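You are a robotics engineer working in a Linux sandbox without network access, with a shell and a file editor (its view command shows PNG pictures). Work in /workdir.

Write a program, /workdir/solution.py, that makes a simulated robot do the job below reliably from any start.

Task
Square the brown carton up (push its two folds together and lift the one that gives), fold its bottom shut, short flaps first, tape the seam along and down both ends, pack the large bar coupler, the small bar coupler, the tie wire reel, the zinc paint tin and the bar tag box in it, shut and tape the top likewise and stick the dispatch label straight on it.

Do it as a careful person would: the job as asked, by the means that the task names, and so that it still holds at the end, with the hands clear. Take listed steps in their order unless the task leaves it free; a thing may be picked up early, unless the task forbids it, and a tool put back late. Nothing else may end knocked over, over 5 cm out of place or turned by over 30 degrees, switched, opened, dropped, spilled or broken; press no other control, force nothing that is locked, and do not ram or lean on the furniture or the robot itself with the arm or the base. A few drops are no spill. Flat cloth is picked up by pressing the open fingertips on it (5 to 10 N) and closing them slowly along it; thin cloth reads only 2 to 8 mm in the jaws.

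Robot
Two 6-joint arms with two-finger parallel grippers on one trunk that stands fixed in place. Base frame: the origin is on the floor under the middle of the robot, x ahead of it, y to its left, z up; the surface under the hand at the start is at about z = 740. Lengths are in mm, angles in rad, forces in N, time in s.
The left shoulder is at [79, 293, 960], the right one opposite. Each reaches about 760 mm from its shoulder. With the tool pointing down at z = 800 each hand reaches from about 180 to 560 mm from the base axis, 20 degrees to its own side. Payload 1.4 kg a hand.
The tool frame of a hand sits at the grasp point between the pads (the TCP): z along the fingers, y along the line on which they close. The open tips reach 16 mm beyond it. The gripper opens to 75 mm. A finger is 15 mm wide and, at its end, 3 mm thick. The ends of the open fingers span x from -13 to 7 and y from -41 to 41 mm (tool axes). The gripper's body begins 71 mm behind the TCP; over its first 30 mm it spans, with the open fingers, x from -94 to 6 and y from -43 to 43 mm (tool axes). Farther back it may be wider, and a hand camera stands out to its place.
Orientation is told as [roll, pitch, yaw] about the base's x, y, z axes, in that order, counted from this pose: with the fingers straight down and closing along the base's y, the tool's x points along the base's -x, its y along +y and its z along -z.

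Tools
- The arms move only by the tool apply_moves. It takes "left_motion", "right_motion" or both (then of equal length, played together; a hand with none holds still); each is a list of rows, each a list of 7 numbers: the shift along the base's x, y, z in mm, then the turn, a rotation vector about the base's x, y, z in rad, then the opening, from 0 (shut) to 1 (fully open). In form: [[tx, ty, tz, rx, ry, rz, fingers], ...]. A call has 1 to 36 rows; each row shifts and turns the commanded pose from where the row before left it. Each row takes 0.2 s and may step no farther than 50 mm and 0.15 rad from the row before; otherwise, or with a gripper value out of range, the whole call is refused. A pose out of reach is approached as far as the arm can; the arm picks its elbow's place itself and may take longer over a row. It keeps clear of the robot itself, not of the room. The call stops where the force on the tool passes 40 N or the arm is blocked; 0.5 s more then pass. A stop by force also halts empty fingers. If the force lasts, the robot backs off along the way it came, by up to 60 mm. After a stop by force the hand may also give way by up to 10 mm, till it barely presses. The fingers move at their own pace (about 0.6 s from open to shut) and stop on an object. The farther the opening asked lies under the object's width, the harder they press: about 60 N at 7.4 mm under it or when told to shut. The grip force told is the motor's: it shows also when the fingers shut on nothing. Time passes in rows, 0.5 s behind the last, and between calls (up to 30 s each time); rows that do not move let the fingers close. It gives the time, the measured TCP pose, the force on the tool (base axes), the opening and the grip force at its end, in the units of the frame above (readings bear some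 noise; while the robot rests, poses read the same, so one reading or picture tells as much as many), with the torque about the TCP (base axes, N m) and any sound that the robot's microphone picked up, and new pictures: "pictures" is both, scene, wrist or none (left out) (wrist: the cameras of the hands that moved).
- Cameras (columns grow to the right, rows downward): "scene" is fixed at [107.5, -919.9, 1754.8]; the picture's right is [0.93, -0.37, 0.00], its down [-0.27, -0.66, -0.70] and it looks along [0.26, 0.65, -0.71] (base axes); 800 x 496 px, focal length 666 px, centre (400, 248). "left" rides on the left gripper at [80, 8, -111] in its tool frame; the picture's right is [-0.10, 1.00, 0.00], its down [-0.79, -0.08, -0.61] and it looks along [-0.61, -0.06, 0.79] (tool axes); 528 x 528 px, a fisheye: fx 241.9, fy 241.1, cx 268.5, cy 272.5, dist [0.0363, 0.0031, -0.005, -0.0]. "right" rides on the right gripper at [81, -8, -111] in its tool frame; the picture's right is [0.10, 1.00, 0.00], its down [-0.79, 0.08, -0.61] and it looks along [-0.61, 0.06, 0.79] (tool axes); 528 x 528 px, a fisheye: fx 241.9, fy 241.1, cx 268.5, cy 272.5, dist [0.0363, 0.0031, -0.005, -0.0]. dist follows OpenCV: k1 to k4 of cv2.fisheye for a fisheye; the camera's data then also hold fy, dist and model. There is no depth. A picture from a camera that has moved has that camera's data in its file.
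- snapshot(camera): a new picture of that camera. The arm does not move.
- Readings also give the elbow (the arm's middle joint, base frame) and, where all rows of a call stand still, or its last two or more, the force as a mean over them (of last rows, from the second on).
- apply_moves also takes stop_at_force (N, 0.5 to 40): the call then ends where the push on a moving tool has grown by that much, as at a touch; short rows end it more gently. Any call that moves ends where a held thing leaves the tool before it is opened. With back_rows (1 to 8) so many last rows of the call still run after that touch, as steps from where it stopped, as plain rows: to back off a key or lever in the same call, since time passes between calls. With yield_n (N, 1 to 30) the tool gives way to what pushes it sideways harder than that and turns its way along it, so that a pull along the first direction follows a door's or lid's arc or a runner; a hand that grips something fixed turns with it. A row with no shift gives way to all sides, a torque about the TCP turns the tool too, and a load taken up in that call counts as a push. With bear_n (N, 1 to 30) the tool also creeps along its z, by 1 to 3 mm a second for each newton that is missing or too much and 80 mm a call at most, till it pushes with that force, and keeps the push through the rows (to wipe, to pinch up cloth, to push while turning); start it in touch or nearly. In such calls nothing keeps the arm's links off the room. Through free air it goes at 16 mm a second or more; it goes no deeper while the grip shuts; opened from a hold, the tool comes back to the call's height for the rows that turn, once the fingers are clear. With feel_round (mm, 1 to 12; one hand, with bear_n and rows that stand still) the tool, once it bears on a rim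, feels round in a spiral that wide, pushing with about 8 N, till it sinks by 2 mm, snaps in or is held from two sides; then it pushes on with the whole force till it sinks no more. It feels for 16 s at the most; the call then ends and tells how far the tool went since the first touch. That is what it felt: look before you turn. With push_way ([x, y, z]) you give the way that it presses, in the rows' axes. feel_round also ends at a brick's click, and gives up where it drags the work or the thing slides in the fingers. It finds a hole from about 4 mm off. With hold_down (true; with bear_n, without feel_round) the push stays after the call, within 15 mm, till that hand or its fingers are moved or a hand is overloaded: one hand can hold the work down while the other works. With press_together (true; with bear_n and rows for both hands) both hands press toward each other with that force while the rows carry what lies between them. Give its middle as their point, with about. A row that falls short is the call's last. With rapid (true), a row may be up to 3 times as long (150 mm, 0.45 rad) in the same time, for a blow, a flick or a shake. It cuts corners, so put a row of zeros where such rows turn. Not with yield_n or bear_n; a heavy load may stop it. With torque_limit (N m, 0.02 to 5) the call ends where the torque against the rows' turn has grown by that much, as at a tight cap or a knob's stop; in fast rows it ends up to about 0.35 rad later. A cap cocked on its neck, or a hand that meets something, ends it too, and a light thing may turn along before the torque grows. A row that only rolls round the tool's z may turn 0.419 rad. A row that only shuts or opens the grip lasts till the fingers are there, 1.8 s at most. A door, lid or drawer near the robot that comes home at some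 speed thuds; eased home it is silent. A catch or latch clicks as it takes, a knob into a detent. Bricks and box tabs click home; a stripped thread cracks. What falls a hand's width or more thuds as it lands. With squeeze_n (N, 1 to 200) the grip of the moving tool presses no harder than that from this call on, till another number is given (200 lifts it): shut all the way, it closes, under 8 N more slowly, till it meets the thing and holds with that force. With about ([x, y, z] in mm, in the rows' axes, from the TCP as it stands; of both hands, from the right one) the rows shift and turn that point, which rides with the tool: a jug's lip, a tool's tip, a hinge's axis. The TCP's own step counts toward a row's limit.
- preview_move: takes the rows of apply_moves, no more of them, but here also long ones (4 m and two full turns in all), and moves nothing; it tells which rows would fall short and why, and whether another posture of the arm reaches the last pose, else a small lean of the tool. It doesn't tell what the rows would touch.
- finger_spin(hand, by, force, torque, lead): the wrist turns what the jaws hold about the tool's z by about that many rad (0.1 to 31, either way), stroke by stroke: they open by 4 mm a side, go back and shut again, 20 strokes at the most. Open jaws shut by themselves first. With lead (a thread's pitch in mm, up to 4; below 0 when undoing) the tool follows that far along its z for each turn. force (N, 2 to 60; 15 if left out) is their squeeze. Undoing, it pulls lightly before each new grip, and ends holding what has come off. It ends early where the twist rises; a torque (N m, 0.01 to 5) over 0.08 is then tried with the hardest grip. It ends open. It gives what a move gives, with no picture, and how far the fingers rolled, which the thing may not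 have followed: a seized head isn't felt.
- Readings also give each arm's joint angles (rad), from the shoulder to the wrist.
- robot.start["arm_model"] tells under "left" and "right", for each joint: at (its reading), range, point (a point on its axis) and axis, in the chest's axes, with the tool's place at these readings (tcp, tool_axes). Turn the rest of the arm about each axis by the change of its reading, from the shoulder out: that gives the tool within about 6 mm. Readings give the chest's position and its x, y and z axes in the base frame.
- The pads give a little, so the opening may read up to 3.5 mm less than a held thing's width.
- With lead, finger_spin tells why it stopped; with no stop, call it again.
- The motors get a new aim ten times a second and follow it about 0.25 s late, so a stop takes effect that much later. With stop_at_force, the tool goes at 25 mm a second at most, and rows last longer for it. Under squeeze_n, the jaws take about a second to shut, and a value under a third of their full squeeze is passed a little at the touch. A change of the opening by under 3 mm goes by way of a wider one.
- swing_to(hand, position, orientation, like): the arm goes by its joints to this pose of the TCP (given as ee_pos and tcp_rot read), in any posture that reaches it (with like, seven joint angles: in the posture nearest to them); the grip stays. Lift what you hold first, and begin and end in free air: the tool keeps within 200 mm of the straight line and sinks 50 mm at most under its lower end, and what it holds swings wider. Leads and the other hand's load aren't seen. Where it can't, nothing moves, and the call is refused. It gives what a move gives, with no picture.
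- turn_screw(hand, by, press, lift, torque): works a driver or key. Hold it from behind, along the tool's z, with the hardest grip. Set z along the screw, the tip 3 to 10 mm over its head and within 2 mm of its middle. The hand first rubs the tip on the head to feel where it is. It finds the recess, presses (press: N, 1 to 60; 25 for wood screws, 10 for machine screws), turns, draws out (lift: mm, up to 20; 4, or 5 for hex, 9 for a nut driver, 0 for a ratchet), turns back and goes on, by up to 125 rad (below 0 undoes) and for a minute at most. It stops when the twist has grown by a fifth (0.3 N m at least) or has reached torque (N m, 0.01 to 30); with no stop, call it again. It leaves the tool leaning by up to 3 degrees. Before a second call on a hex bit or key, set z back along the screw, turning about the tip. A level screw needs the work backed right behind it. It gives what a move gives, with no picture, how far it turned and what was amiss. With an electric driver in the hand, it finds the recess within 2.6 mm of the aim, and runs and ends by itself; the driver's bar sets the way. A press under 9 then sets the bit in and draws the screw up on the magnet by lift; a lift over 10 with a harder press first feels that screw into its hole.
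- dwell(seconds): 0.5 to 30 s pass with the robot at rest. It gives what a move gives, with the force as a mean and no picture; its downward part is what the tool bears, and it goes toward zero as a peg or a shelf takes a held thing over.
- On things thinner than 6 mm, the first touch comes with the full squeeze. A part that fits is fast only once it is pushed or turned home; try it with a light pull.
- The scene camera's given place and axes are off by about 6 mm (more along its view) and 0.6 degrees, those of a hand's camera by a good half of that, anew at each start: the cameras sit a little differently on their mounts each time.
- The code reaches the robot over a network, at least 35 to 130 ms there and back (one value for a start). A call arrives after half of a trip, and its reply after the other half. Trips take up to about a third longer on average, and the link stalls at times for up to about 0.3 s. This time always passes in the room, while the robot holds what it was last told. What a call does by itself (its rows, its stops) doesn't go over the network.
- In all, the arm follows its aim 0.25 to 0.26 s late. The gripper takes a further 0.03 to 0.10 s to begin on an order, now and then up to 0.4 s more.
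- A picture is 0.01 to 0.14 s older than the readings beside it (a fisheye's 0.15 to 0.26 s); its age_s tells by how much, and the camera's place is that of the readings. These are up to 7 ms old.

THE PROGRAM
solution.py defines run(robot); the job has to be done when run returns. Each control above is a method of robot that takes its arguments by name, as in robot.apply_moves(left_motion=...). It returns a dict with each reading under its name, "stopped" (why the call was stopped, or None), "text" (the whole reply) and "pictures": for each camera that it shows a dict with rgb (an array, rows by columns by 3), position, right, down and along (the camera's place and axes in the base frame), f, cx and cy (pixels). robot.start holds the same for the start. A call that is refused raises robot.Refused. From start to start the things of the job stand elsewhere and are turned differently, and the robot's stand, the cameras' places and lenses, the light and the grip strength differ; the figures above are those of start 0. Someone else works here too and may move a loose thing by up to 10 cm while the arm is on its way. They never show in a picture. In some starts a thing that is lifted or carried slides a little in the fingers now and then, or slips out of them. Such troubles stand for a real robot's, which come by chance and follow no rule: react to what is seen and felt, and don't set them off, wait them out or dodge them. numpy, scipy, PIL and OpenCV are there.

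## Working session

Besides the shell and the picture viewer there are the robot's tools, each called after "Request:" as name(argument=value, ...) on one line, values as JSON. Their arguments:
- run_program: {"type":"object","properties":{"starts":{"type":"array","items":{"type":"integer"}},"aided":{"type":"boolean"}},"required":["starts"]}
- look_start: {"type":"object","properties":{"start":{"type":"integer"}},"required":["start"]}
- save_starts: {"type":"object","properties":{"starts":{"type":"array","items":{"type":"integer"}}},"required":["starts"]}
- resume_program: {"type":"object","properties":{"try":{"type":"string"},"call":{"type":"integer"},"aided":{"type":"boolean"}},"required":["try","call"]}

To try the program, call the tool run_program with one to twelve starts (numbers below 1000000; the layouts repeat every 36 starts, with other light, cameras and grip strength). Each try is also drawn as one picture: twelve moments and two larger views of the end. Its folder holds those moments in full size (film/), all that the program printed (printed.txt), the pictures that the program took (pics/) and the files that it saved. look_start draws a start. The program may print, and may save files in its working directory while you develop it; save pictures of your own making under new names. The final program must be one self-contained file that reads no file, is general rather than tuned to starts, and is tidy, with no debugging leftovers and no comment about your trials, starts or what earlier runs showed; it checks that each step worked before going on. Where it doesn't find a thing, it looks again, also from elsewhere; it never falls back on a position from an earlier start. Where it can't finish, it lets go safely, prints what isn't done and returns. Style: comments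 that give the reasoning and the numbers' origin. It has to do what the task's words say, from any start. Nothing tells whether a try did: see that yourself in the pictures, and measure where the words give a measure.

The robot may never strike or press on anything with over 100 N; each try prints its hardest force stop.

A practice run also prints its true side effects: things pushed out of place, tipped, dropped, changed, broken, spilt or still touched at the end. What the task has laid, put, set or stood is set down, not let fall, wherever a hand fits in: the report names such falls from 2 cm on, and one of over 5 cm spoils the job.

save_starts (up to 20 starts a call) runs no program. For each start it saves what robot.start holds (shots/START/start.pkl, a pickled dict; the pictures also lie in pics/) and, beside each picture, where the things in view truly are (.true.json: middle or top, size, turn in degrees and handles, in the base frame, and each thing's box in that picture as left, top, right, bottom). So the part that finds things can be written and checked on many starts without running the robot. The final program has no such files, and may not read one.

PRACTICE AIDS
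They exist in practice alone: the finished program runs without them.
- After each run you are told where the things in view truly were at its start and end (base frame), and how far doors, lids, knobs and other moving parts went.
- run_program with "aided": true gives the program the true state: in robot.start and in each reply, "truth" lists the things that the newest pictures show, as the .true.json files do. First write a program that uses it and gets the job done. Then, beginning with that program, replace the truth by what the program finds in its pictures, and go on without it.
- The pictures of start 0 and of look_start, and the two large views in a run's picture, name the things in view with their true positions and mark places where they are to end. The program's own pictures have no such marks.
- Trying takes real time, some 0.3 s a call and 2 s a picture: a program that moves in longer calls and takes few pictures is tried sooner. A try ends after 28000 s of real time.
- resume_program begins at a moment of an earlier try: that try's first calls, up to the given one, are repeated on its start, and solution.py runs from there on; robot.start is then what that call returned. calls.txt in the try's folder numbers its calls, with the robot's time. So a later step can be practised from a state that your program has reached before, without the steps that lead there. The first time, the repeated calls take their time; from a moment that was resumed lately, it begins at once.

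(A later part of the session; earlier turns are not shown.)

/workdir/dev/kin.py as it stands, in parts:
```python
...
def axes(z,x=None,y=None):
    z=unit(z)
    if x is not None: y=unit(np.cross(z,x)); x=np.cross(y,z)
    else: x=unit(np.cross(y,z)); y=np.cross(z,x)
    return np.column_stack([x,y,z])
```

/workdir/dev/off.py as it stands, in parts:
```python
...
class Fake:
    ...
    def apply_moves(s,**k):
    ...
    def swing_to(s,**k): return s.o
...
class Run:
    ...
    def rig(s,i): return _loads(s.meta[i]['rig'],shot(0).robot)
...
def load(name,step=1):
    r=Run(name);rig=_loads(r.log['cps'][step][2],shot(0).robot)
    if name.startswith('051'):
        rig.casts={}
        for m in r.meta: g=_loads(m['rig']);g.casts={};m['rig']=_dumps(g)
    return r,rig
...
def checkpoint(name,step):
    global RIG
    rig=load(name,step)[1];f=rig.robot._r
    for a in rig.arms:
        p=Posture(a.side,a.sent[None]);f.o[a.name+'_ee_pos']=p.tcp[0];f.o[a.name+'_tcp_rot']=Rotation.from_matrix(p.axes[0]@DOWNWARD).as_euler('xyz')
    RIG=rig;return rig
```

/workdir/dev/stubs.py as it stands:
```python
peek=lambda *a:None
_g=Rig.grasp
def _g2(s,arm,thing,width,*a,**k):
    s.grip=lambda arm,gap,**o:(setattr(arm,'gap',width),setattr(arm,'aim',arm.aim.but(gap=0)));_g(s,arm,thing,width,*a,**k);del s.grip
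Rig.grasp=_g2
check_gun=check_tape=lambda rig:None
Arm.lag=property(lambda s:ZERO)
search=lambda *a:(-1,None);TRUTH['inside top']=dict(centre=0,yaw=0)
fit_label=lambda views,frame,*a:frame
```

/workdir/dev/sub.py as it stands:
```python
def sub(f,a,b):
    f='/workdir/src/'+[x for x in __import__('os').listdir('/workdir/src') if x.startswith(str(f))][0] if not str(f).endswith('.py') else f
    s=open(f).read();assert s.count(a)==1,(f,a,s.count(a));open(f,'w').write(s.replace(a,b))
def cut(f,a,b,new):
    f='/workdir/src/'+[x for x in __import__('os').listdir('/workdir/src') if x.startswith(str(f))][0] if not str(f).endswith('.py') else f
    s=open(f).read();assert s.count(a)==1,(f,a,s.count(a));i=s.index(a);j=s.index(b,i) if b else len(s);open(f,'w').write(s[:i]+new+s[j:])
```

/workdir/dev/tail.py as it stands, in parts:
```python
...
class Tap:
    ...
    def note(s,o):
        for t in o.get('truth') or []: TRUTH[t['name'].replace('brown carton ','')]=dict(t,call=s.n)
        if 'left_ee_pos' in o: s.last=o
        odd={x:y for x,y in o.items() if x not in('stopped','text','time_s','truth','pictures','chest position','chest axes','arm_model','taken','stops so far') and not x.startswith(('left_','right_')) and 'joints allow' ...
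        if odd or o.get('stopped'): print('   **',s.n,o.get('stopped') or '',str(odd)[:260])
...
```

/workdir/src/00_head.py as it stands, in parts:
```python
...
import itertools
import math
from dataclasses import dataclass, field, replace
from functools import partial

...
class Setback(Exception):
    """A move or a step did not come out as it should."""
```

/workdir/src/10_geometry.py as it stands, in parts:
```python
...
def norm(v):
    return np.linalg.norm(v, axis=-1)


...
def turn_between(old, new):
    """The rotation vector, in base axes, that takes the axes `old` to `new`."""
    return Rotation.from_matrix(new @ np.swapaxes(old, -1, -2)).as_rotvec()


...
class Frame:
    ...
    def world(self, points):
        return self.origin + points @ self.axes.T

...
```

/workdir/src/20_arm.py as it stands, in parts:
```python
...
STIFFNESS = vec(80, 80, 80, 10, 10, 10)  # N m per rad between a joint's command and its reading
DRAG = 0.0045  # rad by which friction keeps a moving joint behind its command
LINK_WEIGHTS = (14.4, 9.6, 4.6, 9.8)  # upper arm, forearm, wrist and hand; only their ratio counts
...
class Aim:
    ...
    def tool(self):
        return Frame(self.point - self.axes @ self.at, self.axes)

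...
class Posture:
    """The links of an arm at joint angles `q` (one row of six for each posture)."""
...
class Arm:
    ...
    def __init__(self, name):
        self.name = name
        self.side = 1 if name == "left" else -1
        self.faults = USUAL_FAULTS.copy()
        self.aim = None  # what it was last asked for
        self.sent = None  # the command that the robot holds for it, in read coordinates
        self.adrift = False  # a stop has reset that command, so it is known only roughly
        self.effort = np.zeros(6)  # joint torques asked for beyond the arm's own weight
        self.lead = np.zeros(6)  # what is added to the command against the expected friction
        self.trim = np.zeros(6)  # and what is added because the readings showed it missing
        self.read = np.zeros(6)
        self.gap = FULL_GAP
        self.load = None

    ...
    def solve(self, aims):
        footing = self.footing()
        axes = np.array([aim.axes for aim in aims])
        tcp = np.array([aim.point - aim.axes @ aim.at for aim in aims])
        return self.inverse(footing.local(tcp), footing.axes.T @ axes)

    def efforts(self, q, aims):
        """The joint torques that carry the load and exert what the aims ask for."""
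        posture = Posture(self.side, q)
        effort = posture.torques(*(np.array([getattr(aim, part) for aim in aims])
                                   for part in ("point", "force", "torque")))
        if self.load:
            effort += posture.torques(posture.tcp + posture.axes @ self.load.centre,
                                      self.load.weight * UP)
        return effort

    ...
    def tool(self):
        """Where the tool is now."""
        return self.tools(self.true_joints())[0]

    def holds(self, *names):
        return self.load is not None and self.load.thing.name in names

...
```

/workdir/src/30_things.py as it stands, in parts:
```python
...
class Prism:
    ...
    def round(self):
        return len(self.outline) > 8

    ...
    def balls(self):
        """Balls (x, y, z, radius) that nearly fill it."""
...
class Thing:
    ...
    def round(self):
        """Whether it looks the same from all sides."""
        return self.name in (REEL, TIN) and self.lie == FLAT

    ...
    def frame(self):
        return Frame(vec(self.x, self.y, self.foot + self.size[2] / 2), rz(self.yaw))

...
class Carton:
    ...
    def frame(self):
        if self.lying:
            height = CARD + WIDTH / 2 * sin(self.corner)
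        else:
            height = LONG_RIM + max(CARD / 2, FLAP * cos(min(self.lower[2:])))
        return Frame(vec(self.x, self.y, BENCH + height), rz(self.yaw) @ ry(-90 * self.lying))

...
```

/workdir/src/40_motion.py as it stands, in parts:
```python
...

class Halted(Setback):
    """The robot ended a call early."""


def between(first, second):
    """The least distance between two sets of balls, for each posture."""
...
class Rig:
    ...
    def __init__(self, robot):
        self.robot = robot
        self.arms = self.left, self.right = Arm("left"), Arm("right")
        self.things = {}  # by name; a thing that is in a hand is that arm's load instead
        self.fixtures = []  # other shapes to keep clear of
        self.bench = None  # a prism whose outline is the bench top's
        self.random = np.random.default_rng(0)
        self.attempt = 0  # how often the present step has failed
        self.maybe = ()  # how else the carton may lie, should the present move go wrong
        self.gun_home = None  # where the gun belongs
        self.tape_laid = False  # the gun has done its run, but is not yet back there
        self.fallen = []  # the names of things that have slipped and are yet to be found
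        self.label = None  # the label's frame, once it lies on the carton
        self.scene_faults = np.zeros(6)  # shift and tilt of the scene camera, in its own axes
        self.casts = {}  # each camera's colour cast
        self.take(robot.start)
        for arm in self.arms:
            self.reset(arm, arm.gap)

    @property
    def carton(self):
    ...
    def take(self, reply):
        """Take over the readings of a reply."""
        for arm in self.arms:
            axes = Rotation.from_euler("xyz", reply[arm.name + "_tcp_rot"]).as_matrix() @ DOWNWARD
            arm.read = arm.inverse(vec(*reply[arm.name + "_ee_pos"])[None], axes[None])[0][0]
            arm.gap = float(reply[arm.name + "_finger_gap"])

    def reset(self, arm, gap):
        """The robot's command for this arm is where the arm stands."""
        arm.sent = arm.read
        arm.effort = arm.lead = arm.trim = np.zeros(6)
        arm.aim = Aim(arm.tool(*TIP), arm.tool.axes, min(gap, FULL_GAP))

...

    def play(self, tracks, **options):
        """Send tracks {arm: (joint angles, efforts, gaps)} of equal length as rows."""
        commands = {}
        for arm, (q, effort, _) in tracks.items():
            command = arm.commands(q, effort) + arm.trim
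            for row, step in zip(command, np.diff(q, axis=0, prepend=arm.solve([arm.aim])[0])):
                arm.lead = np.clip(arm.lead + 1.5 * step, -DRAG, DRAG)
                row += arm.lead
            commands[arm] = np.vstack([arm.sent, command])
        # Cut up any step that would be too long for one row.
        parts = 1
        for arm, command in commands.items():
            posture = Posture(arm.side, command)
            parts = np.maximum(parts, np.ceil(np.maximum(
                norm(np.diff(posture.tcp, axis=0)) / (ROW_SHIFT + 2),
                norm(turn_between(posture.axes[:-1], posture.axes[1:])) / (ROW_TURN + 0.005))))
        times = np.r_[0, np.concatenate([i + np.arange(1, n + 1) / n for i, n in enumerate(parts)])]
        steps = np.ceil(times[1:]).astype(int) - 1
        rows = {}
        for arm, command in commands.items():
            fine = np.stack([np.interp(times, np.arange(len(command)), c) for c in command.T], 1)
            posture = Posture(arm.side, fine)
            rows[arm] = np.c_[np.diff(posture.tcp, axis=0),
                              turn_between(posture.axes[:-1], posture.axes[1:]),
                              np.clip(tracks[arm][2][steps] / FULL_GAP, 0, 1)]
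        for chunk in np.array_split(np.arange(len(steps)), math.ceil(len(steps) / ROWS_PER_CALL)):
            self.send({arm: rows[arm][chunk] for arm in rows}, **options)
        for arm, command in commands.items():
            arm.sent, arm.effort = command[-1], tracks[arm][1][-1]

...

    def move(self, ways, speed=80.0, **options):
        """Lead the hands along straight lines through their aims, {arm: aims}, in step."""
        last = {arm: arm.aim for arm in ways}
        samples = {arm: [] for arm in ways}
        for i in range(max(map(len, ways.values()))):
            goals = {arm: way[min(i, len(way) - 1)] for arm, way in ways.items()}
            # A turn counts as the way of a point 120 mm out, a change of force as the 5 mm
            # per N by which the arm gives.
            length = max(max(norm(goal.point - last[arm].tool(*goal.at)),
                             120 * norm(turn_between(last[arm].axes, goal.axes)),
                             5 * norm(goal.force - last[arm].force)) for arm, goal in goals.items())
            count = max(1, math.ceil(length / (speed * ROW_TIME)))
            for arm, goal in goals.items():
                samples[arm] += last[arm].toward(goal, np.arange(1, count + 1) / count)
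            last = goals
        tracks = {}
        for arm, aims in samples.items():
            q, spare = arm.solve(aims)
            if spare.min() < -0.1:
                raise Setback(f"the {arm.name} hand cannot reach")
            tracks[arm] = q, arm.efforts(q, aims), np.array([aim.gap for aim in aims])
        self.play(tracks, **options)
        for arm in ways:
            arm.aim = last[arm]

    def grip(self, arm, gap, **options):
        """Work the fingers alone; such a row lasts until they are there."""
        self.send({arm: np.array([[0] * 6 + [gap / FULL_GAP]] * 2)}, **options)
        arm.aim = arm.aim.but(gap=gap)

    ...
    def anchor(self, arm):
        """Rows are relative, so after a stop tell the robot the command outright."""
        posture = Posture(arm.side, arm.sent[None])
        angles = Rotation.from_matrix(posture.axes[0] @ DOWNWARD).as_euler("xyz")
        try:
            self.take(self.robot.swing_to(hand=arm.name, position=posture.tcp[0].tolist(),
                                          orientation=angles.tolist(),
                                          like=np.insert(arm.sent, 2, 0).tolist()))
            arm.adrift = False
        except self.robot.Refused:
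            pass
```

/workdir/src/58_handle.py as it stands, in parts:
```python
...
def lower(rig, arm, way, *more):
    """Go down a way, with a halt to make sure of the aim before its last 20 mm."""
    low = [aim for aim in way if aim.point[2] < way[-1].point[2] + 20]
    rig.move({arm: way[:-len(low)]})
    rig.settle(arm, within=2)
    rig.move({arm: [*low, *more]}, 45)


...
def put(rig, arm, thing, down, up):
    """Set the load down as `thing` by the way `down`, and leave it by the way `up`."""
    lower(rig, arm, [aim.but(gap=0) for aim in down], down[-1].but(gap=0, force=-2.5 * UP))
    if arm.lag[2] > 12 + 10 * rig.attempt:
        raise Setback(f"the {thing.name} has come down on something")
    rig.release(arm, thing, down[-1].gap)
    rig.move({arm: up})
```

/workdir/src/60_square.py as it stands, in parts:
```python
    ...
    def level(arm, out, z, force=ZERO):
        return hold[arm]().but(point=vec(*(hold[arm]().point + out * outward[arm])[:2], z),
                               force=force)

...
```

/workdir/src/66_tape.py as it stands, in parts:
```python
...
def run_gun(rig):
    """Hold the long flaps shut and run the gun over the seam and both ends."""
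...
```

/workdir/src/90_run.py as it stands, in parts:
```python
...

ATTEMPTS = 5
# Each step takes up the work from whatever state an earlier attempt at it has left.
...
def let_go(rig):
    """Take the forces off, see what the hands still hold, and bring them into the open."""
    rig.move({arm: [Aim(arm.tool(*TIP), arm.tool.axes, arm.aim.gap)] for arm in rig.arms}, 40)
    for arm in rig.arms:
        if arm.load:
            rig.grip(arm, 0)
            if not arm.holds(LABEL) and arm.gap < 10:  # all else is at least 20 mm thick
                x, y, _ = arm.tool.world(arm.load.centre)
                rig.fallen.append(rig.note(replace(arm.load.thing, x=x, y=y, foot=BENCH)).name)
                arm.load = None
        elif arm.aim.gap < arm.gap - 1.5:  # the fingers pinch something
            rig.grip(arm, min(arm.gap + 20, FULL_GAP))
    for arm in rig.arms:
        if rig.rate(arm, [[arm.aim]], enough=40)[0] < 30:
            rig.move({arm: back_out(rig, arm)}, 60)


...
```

```bash
cd /workdir; cat dev/b.py; cat dev/sub.py; cat dev/s; cat dev/v; ls dev; ls runs | tail -20
```

```text
#!/usr/bin/env python3
"""b.py final | b.py [-x extra.py] [-r rundir step] [-u upto] [-v]"""
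import sys,glob,pickle,zlib,base64
a=sys.argv[1:]
s='\n\n'.join(open(f).read() for f in sorted(glob.glob('/workdir/src/*.py')))
if 'final' in a: s=''.join(l for l in s.splitlines(True) if not l.rstrip().endswith('# DEV'))
else:
    s+=open('/workdir/dev/tail.py').read()
    if '-v' in a: s+='VERBOSE=True\n'
    if '-t' in a: s+=f'LIMIT={a[a.index("-t")+1]}\n'
    if '-a' in a: s+=f'ATTEMPTS={a[a.index("-a")+1]}\n'
    if '-s' in a: s+=f'SPAN={a[a.index("-s")+1]}\n'
    if '-u' in a: s+=f'UPTO={a[a.index("-u")+1]}\n'
    for i in [i for i,x in enumerate(a) if x in('-r','-m')]:  # -r run step | -m run view step
        L=pickle.load(open(f'/workdir/runs/{a[i+1]}/log.pkl','rb'))
        if a[i]=='-r': cp=L['cps'][int(a[i+2])]
        else: m=L['views'][int(a[i+2])];cp=(int(a[i+3]),m['call'],m['rig'],m['truth'])
        s+=f'RESUMES.append(({a[i]=="-m"},{base64.b64encode(zlib.compress(pickle.dumps(cp)))!r}))\n';print('resume',a[i+1],'call',cp[1])
    if '-x' in a: s+=open(a[a.index('-x')+1]).read()
open('/workdir/solution.py','w').write(s);compile(s,'solution.py','exec')
def sub(f,a,b):
    f='/workdir/src/'+[x for x in __import__('os').listdir('/workdir/src') if x.startswith(str(f))][0] if not str(f).endswith('.py') else f
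    s=open(f).read();assert s.count(a)==1,(f,a,s.count(a));open(f,'w').write(s.replace(a,b))
def cut(f,a,b,new):
    f='/workdir/src/'+[x for x in __import__('os').listdir('/workdir/src') if x.startswith(str(f))][0] if not str(f).endswith('.py') else f
    s=open(f).read();assert s.count(a)==1,(f,a,s.count(a));i=s.index(a);j=s.index(b,i) if b else len(s);open(f,'w').write(s[:i]+new+s[j:])
#!/bin/bash
# s run [pattern]: short list of setbacks
for d in /workdir/runs/$1*; do echo "# $(basename $d)"; grep -E "${2:-zzzz}|^SETBACK|Error|GAVE|ALL DONE" $d/out.txt | sed -E "s/; the commanded pose is now the measured one//; s/out of reach, approached as far as the arm can: row [0-9]+//; s/'_(move|play)2.*//; s/stopped in row [0-9]+ //; s/SETBACK//; s/'//g" | cut -c1-190; done; date +%H:%M
#!/bin/bash
# v run from-regex [lines]
grep -v -E "^   \*\*|^[a-z].*: " /workdir/runs/$1/out.txt | grep -E -m1 -B${4:-0} -A${3:-30} "$2" | sed -E "s/; the commanded pose is now the measured one//; s/out of reach, approached as far as the arm can: row [0-9]+//; s/'_(move|play)2.*//; s/lag 0,0,0 0,0,0 //; s/^ +//; s/'//g; s/ bw=.*//" | cut -c1-170
b.py
cal1.py
cal2.py
cal3.py
cam.py
crop.py
drv.py
dry.py
dryall.sh
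drypack.py
flaps.py
gun.py
kin.py
last.sh
lay.py
lay2.py
mk.py
mk.sh
mont.py
o
off.py
p1.py
p10.py
p11.py
p12.py
p13.py
p14.py
p15.py
p16.py
p17.py
p18.py
p19.py
p2.py
p20.py
p21.py
p22.py
p23.py
p24.py
p25.py
p3.py
p4.py
p5.py
p6.py
p7.py
p8.py
p9.py
pic.py
s
stubs.py
sub.py
tail.py
tr.py
v
x_truth.py
078_start2
079_start2
080_start0
080_start1
080_start3
080_start4
081_start0
082_start0
082_start1
082_start10
082_start11
082_start12
082_start13
082_start14
082_start2
082_start4
082_start5
082_start6
082_start9
083_start2
```

```bash
cd /workdir; cat dev/dry.py; cat dev/dryall.sh; cat dev/off.py
```

```text
# dry run of the steps on the stored layouts, perception stubbed out:  dry.py first last layouts...
exec(open('/workdir/dev/off.py').read())
look=lambda rig,*c:[]
def locate_carton(rig,views,*g): return rig.carton
def locate(rig,name,*a,**k): return rig.things[name]
def unfold(rig,hold,h):
    rig.move({a:[hold[a](11,0,11)] for a in rig.arms});return 11
if os.path.exists('/workdir/dev/stubs.py'): exec(open('/workdir/dev/stubs.py').read())
if __name__=='__main__':
  for n in sys.argv[3:] or range(36):
    rig=checkpoint(n,int(sys.argv[1])) if '_' in str(n) else layout(int(n));o=[];t0=time.time()
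    for name,step in STEPS[int(sys.argv[1]):int(sys.argv[2])+1]:
        try: step(rig);c=rig.carton;o.append(f"{rig.robot.last['time_s']:.0f}s")
        except Setback as e: o.append(f"{name} FAILS {e} "+' '.join(f'{x.name}:{x.lineno}' for x in traceback.extract_tb(e.__traceback__)[1:4]));break
    c=rig.carton;print(n,*o,I([c.x,c.y,c.yaw]),'cpu %.0f'%(time.time()-t0),flush=True)
#!/bin/bash
# dryall.sh first last
cd /workdir; python3 dev/dry.py $1 $2 $(seq 0 2 35) > tmp/d0.txt 2>&1 & python3 dev/dry.py $1 $2 $(seq 1 2 35) > tmp/d1.txt 2>&1; wait
cat tmp/d0.txt tmp/d1.txt | grep -E "${3:-^[0-9]|shift|slide|place}|Error" | awk '{printf "%s", $0; if ($0 ~ /^[0-9]/) print ""}' | sed -E 's/(large|small|tie|zinc|bar) [a-z]+ [a-z]+/\1/g' | cut -c1-${4:-330}
"""offline helpers: exec(open('/workdir/dev/off.py').read())"""
import os; os.environ['OPENBLAS_NUM_THREADS']='1'
import glob,json
from PIL import Image
for _f in sorted(glob.glob('/workdir/src/*.py'))+['/workdir/dev/tail.py']: exec(compile(open(_f).read(),_f,'exec'))
LIMIT=1e9
class Fake:
    class Refused(Exception): pass
    def __init__(s,start): s.start=dict(start); s.o={k:v for k,v in start.items() if k not in('pictures','arm_model')}; s.o['time_s']=0
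    def apply_moves(s,**k):
        o=dict(s.o);n=0
        for h in('left','right'):
            p=np.array(o[h+'_ee_pos']);R=Rotation.from_euler('xyz',o[h+'_tcp_rot']).as_matrix()
            for r in k.get(h+'_motion',[]):
                assert norm(r[:3])<50 and norm(r[3:6])<0.15,r
                p=p+r[:3];R=rotation(r[3:6])@R;o[h+'_finger_gap']=r[6]*75;n=len(k[h+'_motion'])
            o[h+'_ee_pos']=p;o[h+'_tcp_rot']=Rotation.from_matrix(R).as_euler('xyz')
        o['time_s']=round(o['time_s']+n*.2+.6,1);s.o=o;return o
    def snapshot(s,camera): return {'pictures':{camera:s.start['pictures'][camera]}}
    def dwell(s,seconds): return s.o
    def swing_to(s,**k): return s.o
def shot(n):
    global RIG
    RIG=Rig(Tap(Fake(pickle.load(open(f'/workdir/shots/{n}/start.pkl','rb')))));return RIG
class Run:
    def __init__(s,name):
        s.dir=f'/workdir/runs/{name}';s.log=pickle.load(open(s.dir+'/log.pkl','rb'));s.meta=s.log['views'];s.files={}
        for c in('left','right','scene'):
            fs=sorted(glob.glob(f'{s.dir}/pics/*_{c}.png'),key=lambda f:int(os.path.basename(f).split('_')[0]));ms=[i for i,m in enumerate(s.meta) if m['camera']==c]
            s.files.update(zip(ms,fs[len(fs)-len(ms):]))
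    def rig(s,i): return _loads(s.meta[i]['rig'],shot(0).robot)
    def view(s,i,rig=None):
        f=s.files[i];p=json.load(open(f.replace('.png','.json')));p['rgb']=np.array(Image.open(f).convert('RGB'))
        assert int(p['rgb'][::7,::7].sum())==s.meta[i]['sum'],f
        r=_loads(s.meta[i]['rig']);v=View.__new__(View);_vi(v,r,s.meta[i]['camera'],p)
        if rig: v.place(rig)
        v.index=i;return v
def draw(view,prisms,others=(),im=None,col=(255,0,255),spacing=6):
    im=view.rgb.copy() if im is None else im
    for u in view.outline(prisms,others,spacing)[2]: im[int(round(u[1])),int(round(u[0]))]=col
    return im
def mont(ims,cols,w,names=None,out='/workdir/tmp/a.png'):
    ims=[cv2.resize(i,(w,int(i.shape[0]*w/i.shape[1])),interpolation=cv2.INTER_AREA) for i in ims];h=max(i.shape[0] for i in ims)
    M=np.full((h*((len(ims)-1)//cols+1),w*cols,3),255,np.uint8)
    for k,i in enumerate(ims):
        if names: cv2.putText(i,str(names[k]),(2,12),0,.45,(255,255,0))
        M[k//cols*h:k//cols*h+i.shape[0],k%cols*w:k%cols*w+w]=i
    Image.fromarray(M).save(out)
def true_thing(T,name):
    t=T.get(name)
    if not t: return None
    off={LARGE:90,SMALL:90,TAGS:0,REEL:0,TIN:0,FEEDER:-90,LABEL:-90,GUN:0}[name]
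    return Thing(name,t['centre'][0],t['centre'][1],t['yaw']+off,t['foot_top_z'][0])
def crop(v,p,mm,im=None,out=120):
    u=v.project(p);h=mm*v.lens['f']/norm(p-v.frame.origin);k=out/2/h
    return cv2.warpAffine(v.rgb if im is None else im,np.array([[k,0,out/2-k*u[0]],[0,k,out/2-k*u[1]]]),(out,out),flags=cv2.INTER_CUBIC),(lambda px:(px-u)*k+out/2)
def cropdraw(v,prisms,mm,out=120,others=(),spacing=8,centre=None):
    im,f=crop(v,prisms[0].frame.origin if centre is None else centre,mm,out=out)
    for u in f(v.outline(prisms,others,spacing)[2]): cv2.circle(im,(int(round(u[0])),int(round(u[1]))),1 if out>150 else 0,(255,0,255),-1)
    return im
def load(name,step=1):
    r=Run(name);rig=_loads(r.log['cps'][step][2],shot(0).robot)
    if name.startswith('051'):
        rig.casts={}
        for m in r.meta: g=_loads(m['rig']);g.casts={};m['rig']=_dumps(g)
    return r,rig
import inspect
_s=open('/workdir/src/50_vision.py').read();_s=_s[_s.index('def fit('):_s.index('def hand_cameras')]
exec(_s.replace('def fit(','def fit_size(').replace("np.array([f.axes for f in frames])","np.array([p.frame.axes*p.extent/o.extent for p,o in zip(model(trial),prisms)])"))
def layout(n):
    rig=shot(n);rig.things,rig.bench,rig.fixtures=_loads(pickle.load(open('/workdir/tmp/lay2.pkl','rb'))[n]);return rig
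def checkpoint(name,step):
    global RIG
    rig=load(name,step)[1];f=rig.robot._r
    for a in rig.arms:
        p=Posture(a.side,a.sent[None]);f.o[a.name+'_ee_pos']=p.tcp[0];f.o[a.name+'_tcp_rot']=Rotation.from_matrix(p.axes[0]@DOWNWARD).as_euler('xyz')
    RIG=rig;return rig
```

```bash
cd /workdir; cat dev/tail.py; cat dev/stubs.py; dev/s 082
```

```text
# ---- development harness (never part of the final file) ----
import io, os, pickle, sys, time, traceback, base64, zlib
np.set_printoptions(precision=1, suppress=True, linewidth=220)
def I(v): return ','.join(f'{x:.0f}' for x in v)
class _P(pickle.Pickler):
    def persistent_id(s,o):
        if isinstance(o,Tap): return '@robot'
        if isinstance(o,type) and globals().get(o.__name__) is o and o.__module__==Rig.__module__: return o.__name__
def _dumps(o):
    f=io.BytesIO();_P(f).dump(o);return f.getvalue()
def _loads(b,robot=None):
    u=pickle.Unpickler(io.BytesIO(b));u.persistent_load=lambda k:robot if k=='@robot' else globals()[k];return u.load()
TRUTH={};T0=time.time();LIMIT=900
class Tap:
    def __init__(s,robot,n=0):
        s._r=robot;s.start=robot.start;s.Refused=robot.Refused;s.n=n;s.log=[];s.last=robot.start;s.pics=0;s.note(robot.start)
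    def note(s,o):
        for t in o.get('truth') or []: TRUTH[t['name'].replace('brown carton ','')]=dict(t,call=s.n)
        if 'left_ee_pos' in o: s.last=o
        odd={x:y for x,y in o.items() if x not in('stopped','text','time_s','truth','pictures','chest position','chest axes','arm_model','taken','stops so far') and not x.startswith(('left_','right_')) and 'joints allow' not in x}
        if odd or o.get('stopped'): print('   **',s.n,o.get('stopped') or '',str(odd)[:260])
    def __getattr__(s,k):
        def f(**a):
            if time.time()-T0>LIMIT: raise RuntimeError('watchdog')
            o=getattr(s._r,k)(**a);s.n+=1;s.pics+=len(o.get('pictures') or ());s.note(o);return o
        return f
VERBOSE=False;VIEWS=[];FRIC=[];RESUMES=[];HOOK=None;UPTO=SPAN=99;RIG=None
_play=Rig.play
def _play2(s,tracks,**k):
    before={a:a.sent for a in tracks}
    _play(s,tracks,**k)
    for a,(q,e,g) in tracks.items(): FRIC.append((a.name,s.robot.n,np.vstack([before[a],a.commands(q,e)+a.trim])[-12:],a.read,e[-1]))
Rig.play=_play2
def tell(rig,*arms,tag=''):
    for a in arms or rig.arms: print(f' {rig.robot.n} {tag} {a.name[0]} at',I(a.tool(*a.aim.at)),'lag',I(a.lag),I(np.degrees(turn_between(a.aim.axes,a.tool.axes))),'F',I(rig.robot.last[a.name+'_wrist_force']),f'gap {a.gap:.1f}')
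_move=Rig.move
def _move2(s,ways,*a,**k):
    _move(s,ways,*a,**k)
    if VERBOSE: tell(s,*ways,tag=sys._getframe(1).f_code.co_name)
Rig.move=_move2
_vi=View.__init__
def _vi2(s,rig,camera,picture):
    _vi(s,rig,camera,picture)
    VIEWS.append(dict(camera=camera,call=rig.robot.n,pos=np.array(picture['position']),sum=int(s.rgb[::7,::7].sum()),rig=_dumps(rig),truth=dict(TRUTH)))
View.__init__=_vi2
def hinges():
    return ' '.join(f"{''.join(w[0] for w in n.split())}={t['now']:.0f}{'' if t['call']>=RIG.robot.n-3 else '?'}" for n,t in sorted(TRUTH.items(),key=lambda a:a[0].split()[::-1]) if 'now' in t)
def true_carton():
    c=TRUTH.get('brown carton')
    if not c: return None
    d=rz(c['yaw']+90)[:,0];d*=np.sign(d@(vec(*c['centre'])-RIG.carton.frame.origin));return I([*(vec(*c['centre'])-86.7*d)[:2],wrap(c['yaw']+90,180),c['tilt']])
def peek(*cams):
    look(RIG,*(cams or['scene']));c=TRUTH.get('brown carton',{});print('      truth',true_carton(),hinges())
def failed(rig,e):
    print('SETBACK',rig.robot.n,e,[f'{x.name}:{x.lineno}' for x in traceback.extract_tb(e.__traceback__)[1:]]);tell(rig);peek('left','right','scene');sys.stdout.flush()
def run(robot):
    global RIG,UPTO
    so=sys.stdout;sys.stdout=f=open('out.txt','w');cps={};t0=time.time()
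    try:
        broken=False
        if RESUMES and robot.start.get('time_s',1)>0:
            now=robot.start if 'left_ee_pos' in robot.start else robot.dwell(seconds=.5);fresh=Rig(Tap(type('S',(),dict(start=now,Refused=Exception))))
            broken,(first,n,blob,tr)=min([(b,pickle.loads(zlib.decompress(base64.b64decode(r)))) for b,r in RESUMES],key=lambda c:sum(norm(a.read-b.read) for a,b in zip(_loads(c[1][2]).arms,fresh.arms)))
            UPTO=min(UPTO,first+SPAN);TRUTH.update(tr);tap=Tap(robot,n);rig=_loads(blob,tap)
            for k,v in fresh.__dict__.items(): rig.__dict__.setdefault(k,v)
            tap.n+='left_ee_pos' not in robot.start
        else: first=0;tap=Tap(robot);rig=Rig(tap)
        RIG=rig
        for i in range(first,min(UPTO,len(STEPS))+1):
            cps[i]=(i,tap.n,_dumps(rig),dict(TRUTH))
            print(f'== {i}',STEPS[i][0] if i<len(STEPS) else 'END','call',tap.n,'t',tap.last.get('time_s'),'pics',tap.pics,'cpu %.0f wall %.0f'%(time.process_time(),time.time()-t0));f.flush()
            if HOOK: HOOK(rig,i)
            if broken and i==first: recover(rig)
            if i<min(UPTO,len(STEPS)) and not carry_out(rig,*STEPS[i]): print('GAVE UP',STEPS[i][0]);finish(rig,False);break
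            if i==len(STEPS): finish(rig,True);print('ALL DONE')
    except Setback as e:
        print('SETBACK',e,[f'{x.name}:{x.lineno}' for x in traceback.extract_tb(e.__traceback__)[1:]]);tell(rig);peek('left','right','scene')
    except Exception: traceback.print_exc(file=f)
    finally:
        pickle.dump(dict(cps=cps,views=VIEWS,fric=FRIC,truth=TRUTH),open('log.pkl','wb'));f.close();sys.stdout=so
def _ss(s,d):
    if 'name' in d: d=dict(d);d['thing']=Thing(d.pop('name'),0,0,0)
    s.__dict__.update(d)
Load.__setstate__=_ss
peek=lambda *a:None
_g=Rig.grasp
def _g2(s,arm,thing,width,*a,**k):
    s.grip=lambda arm,gap,**o:(setattr(arm,'gap',width),setattr(arm,'aim',arm.aim.but(gap=0)));_g(s,arm,thing,width,*a,**k);del s.grip
Rig.grasp=_g2
check_gun=check_tape=lambda rig:None
Arm.lag=property(lambda s:ZERO)
search=lambda *a:(-1,None);TRUTH['inside top']=dict(centre=0,yaw=0)
fit_label=lambda views,frame,*a:frame
# 082_start0
 130 (left hand): the arm was blocked (hand on something outside) [tape:2524, run_gun:2509, roll:2456, 
 152 (left hand): the arm was blocked (hand on something outside) [tape:2524, run_gun:2509, roll:2456, 
 180 (left hand): the arm was blocked (hand on something outside) [tape:2524, run_gun:2509, roll:2456, 
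 201 (left hand): the arm was blocked (hand on something outside) [tape:2524, run_gun:2501, 
GAVE UP tape the bottom
# 082_start1
 29 left hand  (row 1: the arm would meet the other arm; short by 8.0 mm and 0.052 rad) [survey:1658, calibrate:1410, travel:888, travel:891, follow:912, 
 164 (right hand): the held thing left the tool [tape:2524, run_gun:2492, travel:891, follow:912, 
 231 (left hand): the arm was blocked (hand on something outside) [tape:2524, run_gun:2514, 
 255 (left hand): the arm was blocked (hand on something outside) [tape:2524, run_gun:2509, roll:2456, 
 283 the roller has left its way [tape:2524, run_gun:2509, roll:2461]
GAVE UP tape the bottom
# 082_start10
 44 (left hand): the held thing left the tool [square_up:1866, make_room:2665, shift:2641, fetch:2600, take:1711, 
 140 (right hand): the held thing left the tool [tape:2524, run_gun:2492, travel:891, follow:912, 
 182 (left hand): the arm was blocked (hand on something outside) [tape:2524, run_gun:2509, roll:2456, 
 231 the tape gun is not to be seen [tape:2524, run_gun:2497, check_gun:2420, return_gun:2447, locate:1545]
 264 the tape gun is not to be seen [tape:2524, run_gun:2489, fetch_gun:2371, line_up:1681, locate_gun:2307, locate:1545]
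GAVE UP tape the bottom
# 082_start11
 16 the views of the carton do not agree [survey:1658, calibrate:1419]
 141 (left hand): the arm was blocked (hand on something outside) [tape:2524, run_gun:2501, 
 452 right hand  (row 14: the arm would meet the other arm; short by 4.0 mm and 0.0 rad) [tape:2524, run_gun:2516, roll:2456, 
 456 right hand  (row 1: the arm would meet the other arm; short by 24.0 mm and 0.035 rad) [recover:2993, let_go:2976, 
 460 right hand  (row 1: the arm would meet the other arm; short by 25.0 mm and 0.035 rad) [recover:2993, let_go:2976, 
 468 left hand  (row 2: the arm would meet the other arm; short by 36.0 mm and 0.035 rad) [recover:2998, park:1693, travel:891, follow:912, 
GAVE UP tape the top
# 082_start12
 152 the gun has turned in the fingers [tape:2524, run_gun:2497, check_gun:2421]
 197 (left hand): the arm was blocked (hand on something outside) [tape:2524, run_gun:2501, 
 221 (left hand): the arm was blocked (hand on something outside) [tape:2524, run_gun:2509, roll:2456, 
 246 (left hand): the arm was blocked (hand on something outside) [tape:2524, run_gun:2509, roll:2456, 
GAVE UP tape the bottom
# 082_start13
 270 (left hand): the held thing left the tool [pack:2770, take_up:2754, pass_on:2738, shift:2644, travel:891, follow:912, 
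 300 the fingers have missed the tie wire reel [pack:2770, take_up:2754, pass_on:2738, shift:2641, fetch:2600, take:1710, grasp:808]
 321 the fingers have missed the tie wire reel [pack:2770, take_up:2754, pass_on:2738, shift:2641, fetch:2600, take:1710, grasp:808]
 340 the fingers have missed the tie wire reel [pack:2770, take_up:2754, pass_on:2738, shift:2641, fetch:2600, take:1710, grasp:808]
GAVE UP pack the tie wire reel
# 082_start14
ALL DONE
# 082_start2
ALL DONE
# 082_start4
 43 the fingers have missed the tie wire reel [square_up:1866, make_room:2665, shift:2641, fetch:2600, take:1710, grasp:808]
 241 (left hand): the held thing left the tool [pack:2770, take_up:2754, pass_on:2738, shift:2645, put:1716, lower:1700, 
 280 the left hand has no room (-138 mm at best) [pack:2770, take_up:2754, pass_on:2738, shift:2641, fetch:2596, line_up:1676, best:722]
 304 the left hand has no room (-8 mm at best) [pack:2770, take_up:2754, pass_on:2738, shift:2641, fetch:2596, line_up:1676, best:722]
 330 the left hand has no room (-7 mm at best) [pack:2770, take_up:2754, pass_on:2738, shift:2641, fetch:2596, line_up:1676, best:722]
GAVE UP pack the large bar coupler
# 082_start5
 129 (right hand): the held thing left the tool [tape:2524, run_gun:2492, travel:891, follow:912, 
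 179 the right arm finds no free way [tape:2524, run_gun:2491, turn_gun_over:2387, travel:888, travel:890, route:863]
 199 the right arm finds no free way [tape:2524, run_gun:2491, turn_gun_over:2387, travel:888, travel:890, route:863]
 241 (right hand): the arm was blocked [tape:2524, run_gun:2492, travel:891, follow:912, 
GAVE UP tape the bottom
# 082_start6
 58 (left hand): the force on the tool passed its limit at 40 N (the readings are from after the stop) [square_up:1879, 
 181 (left hand): the arm was blocked (hand on something outside) [tape:2524, run_gun:2509, roll:2456, 
 206 (left hand): the arm was blocked (hand on something outside) [tape:2524, run_gun:2509, roll:2456, 
 234 (left hand): the arm was blocked (hand on something outside) [tape:2524, run_gun:2509, roll:2456, 
 256 (left hand): the arm was blocked (hand on something outside) [tape:2524, run_gun:2501, 
GAVE UP tape the bottom
# 082_start9
 104 right hand  (row 3: joint 4 at its end (1 is at the shoulder); short by 6.0 mm and 0.017 rad) [fold_in:2185, 
 152 the tape gun has come down on something [tape:2524, run_gun:2489, fetch_gun:2370, move_gun:2360, put:1718]
 165 right hand  (row 14: joint 6 at its end (1 is at the shoulder); short by 4.0 mm and 0.087 rad) [tape:2524, run_gun:2492, travel:891, follow:912, 
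 186 right hand  (row 4: joint 6 at its end (1 is at the shoulder); short by 12.0 mm and 0.087 rad) [tape:2524, run_gun:2492, travel:891, follow:912, 
 218 the carton does not look as it should [tape:2524, run_gun:2486, crease_long_flaps:2201, locate_carton:1652]
GAVE UP tape the bottom
11:29
```

```bash
cd /workdir; grep -h "\*\*.*out of reach" runs/08[23]*/out.txt | cut -c1-330 | head -12; grep -h "\*\*.*left the tool" runs/082*/out.txt | cut -c1-250 | head; grep -h -A2 "^SETBACK.*left the tool" runs/082*/out.txt | grep gap | cut -c1-120
```

```text
   ** 29  {'left hand out of reach, approached as far as the arm can': 'row 1 (row 1: the arm would meet the other arm; short by 8.0 mm and 0.052 rad)'}
   ** 452  {'right hand out of reach, approached as far as the arm can': 'row 14 (row 14: the arm would meet the other arm; short by 4.0 mm and 0.0 rad)', 'heard': 'rip'}
   ** 456  {'right hand out of reach, approached as far as the arm can': 'row 1 (row 1: the arm would meet the other arm; short by 24.0 mm and 0.035 rad)'}
   ** 460  {'right hand out of reach, approached as far as the arm can': 'row 1 (row 1: the arm would meet the other arm; short by 25.0 mm and 0.035 rad)'}
   ** 468  {'left hand out of reach, approached as far as the arm can': 'row 2 (row 2: the arm would meet the other arm; short by 36.0 mm and 0.035 rad)'}
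   ** 264  {'right hand out of reach, approached as far as the arm can': "row 33 (row 33: the arm can't take that pose from this posture; short by 4.0 mm and 0.017 rad)"}
   ** 104  {'right hand out of reach, approached as far as the arm can': 'row 3 (row 3: joint 4 at its end (1 is at the shoulder); short by 6.0 mm and 0.017 rad)'}
   ** 165  {'right hand out of reach, approached as far as the arm can': 'row 14 (row 14: joint 6 at its end (1 is at the shoulder); short by 4.0 mm and 0.087 rad)'}
   ** 186  {'right hand out of reach, approached as far as the arm can': 'row 4 (row 4: joint 6 at its end (1 is at the shoulder); short by 12.0 mm and 0.087 rad)'}
   ** 164 stopped in row 1 (right hand): the held thing left the tool; the commanded pose is now the measured one {'stopped in row 1 (right hand)': 'the held thing left the tool; the commanded pose is now the measured one'}
   ** 44 stopped in row 7 (left hand): the held thing left the tool; the commanded pose is now the measured one {'stopped in row 7 (left hand)': 'the held thing left the tool; the commanded pose is now the measured one'}
   ** 140 stopped in row 16 (right hand): the held thing left the tool; the commanded pose is now the measured one {'stopped in row 16 (right hand)': 'the held thing left the tool; the commanded pose is now the measured one'}
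   ** 197 stopped (right hand): the held thing left the tool; the commanded pose is now the measured one {'stopped (right hand)': 'the held thing left the tool; the commanded pose is now the measured one'}
   ** 270 stopped in row 13 (left hand): the held thing left the tool; the commanded pose is now the measured one {'stopped in row 13 (left hand)': 'the held thing left the tool; the commanded pose is now the measured one'}
   ** 241 stopped in row 4 (left hand): the held thing left the tool; the commanded pose is now the measured one {'stopped in row 4 (left hand)': 'the held thing left the tool; the commanded pose is now the measured one'}
   ** 129 stopped in row 19 (right hand): the held thing left the tool; the commanded pose is now the measured one {'stopped in row 19 (right hand)': 'the held thing left the tool; the commanded pose is now the measured one'}
 164  l at 389,16,969 lag 0,0,0 0,0,0 F 0,-1,-0 gap 25.7
 164  r at 380,-612,805 lag 0,0,0 0,0,0 F 1,-1,-0 gap 0.0
 44  l at 444,70,830 lag 0,0,0 0,0,0 F 0,0,-0 gap 0.0
 44  r at 390,-289,1240 lag 0,0,0 0,0,0 F -0,0,1 gap 0.0
 140  l at 382,8,969 lag 0,0,0 0,0,0 F 0,0,-0 gap 25.7
 140  r at 498,-521,911 lag 0,0,0 0,0,0 F 0,0,1 gap 0.0
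 270  l at 356,78,826 lag 0,0,0 0,0,0 F 0,1,0 gap 0.0
 270  r at 392,-289,1240 lag 0,0,0 0,0,0 F 0,0,-0 gap 0.0
 241  l at 366,96,784 lag 0,0,0 0,0,0 F -0,-0,-0 gap 0.0
 241  r at 394,-290,1244 lag 0,0,0 0,0,0 F -1,0,0 gap 0.0
 129  l at 378,2,967 lag 0,0,0 0,0,0 F 0,-0,-0 gap 25.5
 129  r at 506,-404,1076 lag 0,0,0 0,0,0 F 1,0,0 gap 0.0
```

```bash
cd /workdir; cp -r src tmp/src_082; cat > tmp/e.py <<'EOF'
exec(open('/workdir/dev/sub.py').read())
sub('00','import math\n','import math\nimport re\n')
sub(20,'''DRAG = 0.0045''','''MOST_GIVE = 0.32  # rad; a hand that is turned by 0.4 from its command counts as blocked
DRAG = 0.0045''')
sub(20,'''                                   for part in ("point", "force", "torque")))
''','''                                   for part in ("point", "force", "torque")))
        give = norm(((effort / STIFFNESS)[..., None] * posture.hinges).sum(1))
        effort *= MOST_GIVE / np.maximum(give, MOST_GIVE)[:, None]
''')
sub(20,'''"""The joint torques that carry the load and exert what the aims ask for."""''','''"""The joint torques that carry the load and exert what the aims ask for, or can have."""''')
sub(20,'''  # a stop has reset that command, so it is known only roughly''','''  # a call has ended early, so that command is known only roughly''')
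sub(40,'''        for arm in self.arms:
            self.reset(arm, arm.gap)
''','''        for arm in self.arms:
            arm.sent = arm.read
            self.reset(arm, arm.gap)
''')
sub(40,'''        """The robot's command for this arm is where the arm stands."""
        arm.sent = arm.read
''','''        """Go on from where the arm stands."""
''')
cut(40,'    def play(self, tracks, **options):','    def move(self','''    def play(self, tracks):
        """Send tracks {arm: (joint angles, efforts, gaps)} of equal length as rows."""
        commands = {}
        for arm, (q, effort, _) in tracks.items():
            command = arm.commands(q, effort) + arm.trim
            for row, step in zip(command, np.diff(q, axis=0, prepend=arm.solve([arm.aim])[0])):
                arm.lead = np.clip(arm.lead + 1.5 * step, -DRAG, DRAG)
                row += arm.lead
            commands[arm] = np.vstack([arm.sent, np.clip(command, JOINT_MIN + 0.02, JOINT_MAX - 0.02)])
        # Cut up any step that would be too long for one row.
        parts = 1
        for arm, command in commands.items():
            posture = Posture(arm.side, command)
            parts = np.maximum(parts, np.ceil(np.maximum(
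                norm(np.diff(posture.tcp, axis=0)) / (ROW_SHIFT + 2),
                norm(turn_between(posture.axes[:-1], posture.axes[1:])) / (ROW_TURN + 0.005))))
        times = np.concatenate([i + np.arange(1, n + 1) / n for i, n in enumerate(parts)])
        for some in np.array_split(times, math.ceil(len(times) / ROWS_PER_CALL)):
            self.send({arm: (np.stack([np.interp(some, range(len(c)), c) for c in command.T], 1),
                             tracks[arm][2][np.ceil(some).astype(int) - 1])
                       for arm, command in commands.items()})
        for arm, (_, effort, _) in tracks.items():
            arm.effort = effort[-1]

    def send(self, rows):
        """One call of apply_moves through {arm: (joint angles to command, gaps)}."""
        motions = {}
        for arm, (command, gaps) in rows.items():
            posture = Posture(arm.side, np.vstack([arm.sent, command]))
            motions[arm.name + "_motion"] = np.c_[
                np.diff(posture.tcp, axis=0), turn_between(posture.axes[:-1], posture.axes[1:]),
                np.clip(gaps, 0, FULL_GAP) / FULL_GAP].round(6).tolist()
        try:
            reply = self.robot.apply_moves(**motions)
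        except self.robot.Refused as refusal:
            raise self.halted(f"refused: {refusal}") from None
        short = [f"{key}: {reply[key]}" for key in reply if "out of reach" in key]
        last = max(map(int, re.findall(r"row (\\d+)", "".join(short))), default=0)
        for arm, (command, _) in rows.items():  # a row that falls short is the call's last
            arm.sent = command[last - 1]
        self.heed(reply, short)

    def heed(self, reply, troubles):
        """Take over a reply, and raise a setback if it tells of a stop or a slip."""
        self.take(reply)
        for arm in self.arms:
            if reply["stopped"]:  # this sets the commands of both hands back to where they are
                arm.sent = arm.read
            if arm.holds(GUN, *GOODS) and arm.gap < 10:  # they are at least 20 mm thick
                x, y, _ = arm.tool.world(arm.load.frame.origin)
                thing, arm.load = replace(arm.load.thing, x=x, y=y, foot=BENCH), None
                self.fallen.append(self.note(thing).name)
                troubles.append(f"the {thing.name} has slipped out of the fingers")
        if troubles or reply["stopped"]:
            raise self.halted("; ".join(troubles) or reply["stopped"])

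    def halted(self, why):
        for arm in self.arms:
            self.reset(arm, 0.0 if arm.load or (arm.aim.gap == 0 and arm.gap < 8) else arm.gap)
            arm.adrift = True
        return Setback(why)

''')
sub(40,'''class Halted(Setback):
    """The robot ended a call early."""


''','')
sub(40,'def move(self, ways, speed=80.0, **options):','def move(self, ways, speed=80.0):')
sub(40,'self.play(tracks, **options)','self.play(tracks)')
sub(40,'def grip(self, arm, gap, **options):','def grip(self, arm, gap):')
sub(40,'self.send({arm: np.array([[0] * 6 + [gap / FULL_GAP]] * 2)}, **options)','self.send({arm: ([arm.sent] * 2, [gap] * 2)})')
sub(40,'''            self.take(self.robot.swing_to(hand=arm.name, position=posture.tcp[0].tolist(),
                                          orientation=angles.tolist(),
                                          like=np.insert(arm.sent, 2, 0).tolist()))
''','''            self.heed(self.robot.swing_to(hand=arm.name, position=posture.tcp[0].tolist(),
                                          orientation=angles.tolist(),
                                          like=np.insert(arm.sent, 2, 0).tolist()), [])
''')
sub(90,'''        if arm.load:
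            rig.grip(arm, 0)
            if not arm.holds(LABEL) and arm.gap < 10:  # all else is at least 20 mm thick
                x, y, _ = arm.tool.world(arm.load.centre)
                rig.fallen.append(rig.note(replace(arm.load.thing, x=x, y=y, foot=BENCH)).name)
                arm.load = None
        elif arm.aim.gap < arm.gap - 1.5:''','''        if not arm.load and arm.aim.gap < arm.gap - 1.5:''')
sub(90,'Take the forces off, see what the hands still hold, and bring them into the open.','Take the forces off, and bring the hands into the open.')
sub(90,'ATTEMPTS = 5','ATTEMPTS = 8')
sub(58,'''    """Set the load down as `thing` by the way `down`, and leave it by the way `up`."""
    lower(rig, arm, [aim.but(gap=0) for aim in down], down[-1].but(gap=0, force=-2.5 * UP))
    if arm.lag[2] > 12 + 10 * rig.attempt:''','''    """Set the load down as `thing` by the way `down`, and leave it by the way `up`. The gun's
    heavy nose may have sagged in the fingers, and is pressed level."""
    press, sag = (6, 25) if thing.name == GUN else (2.5, 12)
    lower(rig, arm, [aim.but(gap=0) for aim in down], down[-1].but(gap=0, force=-press * UP))
    if arm.lag[2] > sag + 10 * rig.attempt:''')
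EOF
python3 tmp/e.py; grep -n "Halted" src/*.py dev/tail.py dev/off.py; grep -n -B3 -A40 "== 12" runs/082_start11/out.txt | grep -E "steady|match|roller|shut" | cut -c1-150
```

```text
137-  match 0.85 0.77 497 454,-136,8,90,0,38
140-  match 0.85 0.94 290 454,-135,7,90,0,38
143-  match 0.88 0.82 465 456,-136,7,90,40,36
145-  match 0.87 0.74 297 454,-137,7,90,42,34
146-  match 0.88 0.81 436 455,-136,7,90,42,46
151-  match 0.85 0.92 286 454,-136,8,90,40,44
152-  shut (30, 45)
154-  steady (0, 40, -30, 55, -30)
155-  roller -1,-141,8
157-  roller -2,-109,68
159-  roller 3,-73,68
```

```bash
cd /workdir; cat >> dev/stubs.py <<'EOF'
_t=Rig.take
def _t2(s,reply):
    g=[a.gap for a in s.arms];_t(s,reply)
    for a,x in zip(s.arms,g):
        if a.load and a.gap<10: a.gap=x
Rig.take=_t2
EOF
cat > tmp/t3.py <<'EOF'
__name__='x'
exec(open('/workdir/dev/dry.py').read())
MOST_GIVE=float(sys.argv[3]) if len(sys.argv)>3 else MOST_GIVE
rig=checkpoint(sys.argv[1],int(sys.argv[2]))
_s=Rig.send
def s2(s,rows):
    if len(rows)==2 and sys._getframe(3).f_code.co_name=='roll':
        B=[np.concatenate(Arm(a.name).balls(np.array(rows[a][0]),a.gap),1) for a in s.arms]
        d=norm(B[0][:,:,None,:3]-B[1][:,None,:,:3])-B[0][:,:,None,3]-B[1][:,None,:,3]
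        k=np.unravel_index(d.argmin(),d.shape);n=len(FINGERS)+len(HAND_BODY)
        print('   rows',I(d.min((1,2))),'balls',k[1]-n,k[2]-n)
    _s(s,rows)
Rig.send=s2
run_gun(rig)
EOF
python3 tmp/t3.py 082_start11 12 9; python3 tmp/t3.py 082_start11 12;  python3 tmp/t3.py 082_start2 12 9 | tail -6; python3 tmp/t3.py 082_start14 12 9 | tail -6
```

```text
  long near (6, 82)
  gun 12
  grasp tape gun 20.0 of 20
  shut (30, 45)
  steady (0, 40, -30, 55, -30)
  roller 23,-151,37
  roller 25,-115,107
  roller -9,-75,54
  roller 4,142,62
  roller 2,176,36
  long near (6, 82)
  gun 12
  grasp tape gun 20.0 of 20
  shut (30, 45)
  steady (0, 40, -30, 55, -30)
  roller 23,-151,37
  roller 25,-115,107
  roller -9,-75,54
  roller 4,142,62
  roller 2,176,36
  steady (-30, 40, -60, 65, -60)
  roller 24,-150,38
  roller 26,-114,107
  roller -8,-75,54
  roller 4,142,62
  roller 2,175,36
  steady (0, 10, -60, 45, -30)
  roller 24,-150,38
  roller 25,-114,107
  roller -8,-75,54
  roller 4,142,62
  roller 2,175,36
```

```bash
cd /workdir; sed -i "s/sys._getframe(3).f_code.co_name=='roll'/any(f.name=='roll' for f in traceback.extract_stack())/" tmp/t3.py; for a in "082_start11 12 9" "082_start11 12" "082_start2 12 9" "082_start14 12 9"; do python3 tmp/t3.py $a | grep rows | tail -2; done; python3 - <<'EOF'
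exec(open('/workdir/dev/off.py').read()); print(len(FINGERS),len(HAND_BODY))
EOF
```

```text
   rows 20,20,20,20,20,20,20,21,22,22,21,21,21,21,21,21,21,21,21,21,21 balls 7 17
   rows 20,20,19,19,19,18,18,18,18,18,18,17,18,18,18,18,19,20,20,21,21,21,20,18 balls -3 -1
   rows 21,21,21,21,21,21,21,21,22,23,22,22,22,22,22,22,22,22,22,22,21 balls 7 17
   rows 21,21,20,20,20,20,20,20,20,20,19,19,20,20,20,20,20,21,21,21,22,22,21,20 balls 8 17
   rows 25,25,25,25,25,25,25,26,24,21,24,24,24,23,24,24,24,24,24,22,22 balls 4 13
   rows 23,25,25,24,24,24,24,24,23,23,23,23,23,23,24,24,24,25,26,26,25,24,23,22 balls 3 13
   rows 28,27,28,28,28,29,29,30,28,29,29,29,29,28,27,27,27,28,27,28 balls 3 13
   rows 28,28,28,28,27,27,27,27,27,27,24,19,22,25,27,27,27,27,28,28,28,28,25,24 balls -3 -1
32 20
```

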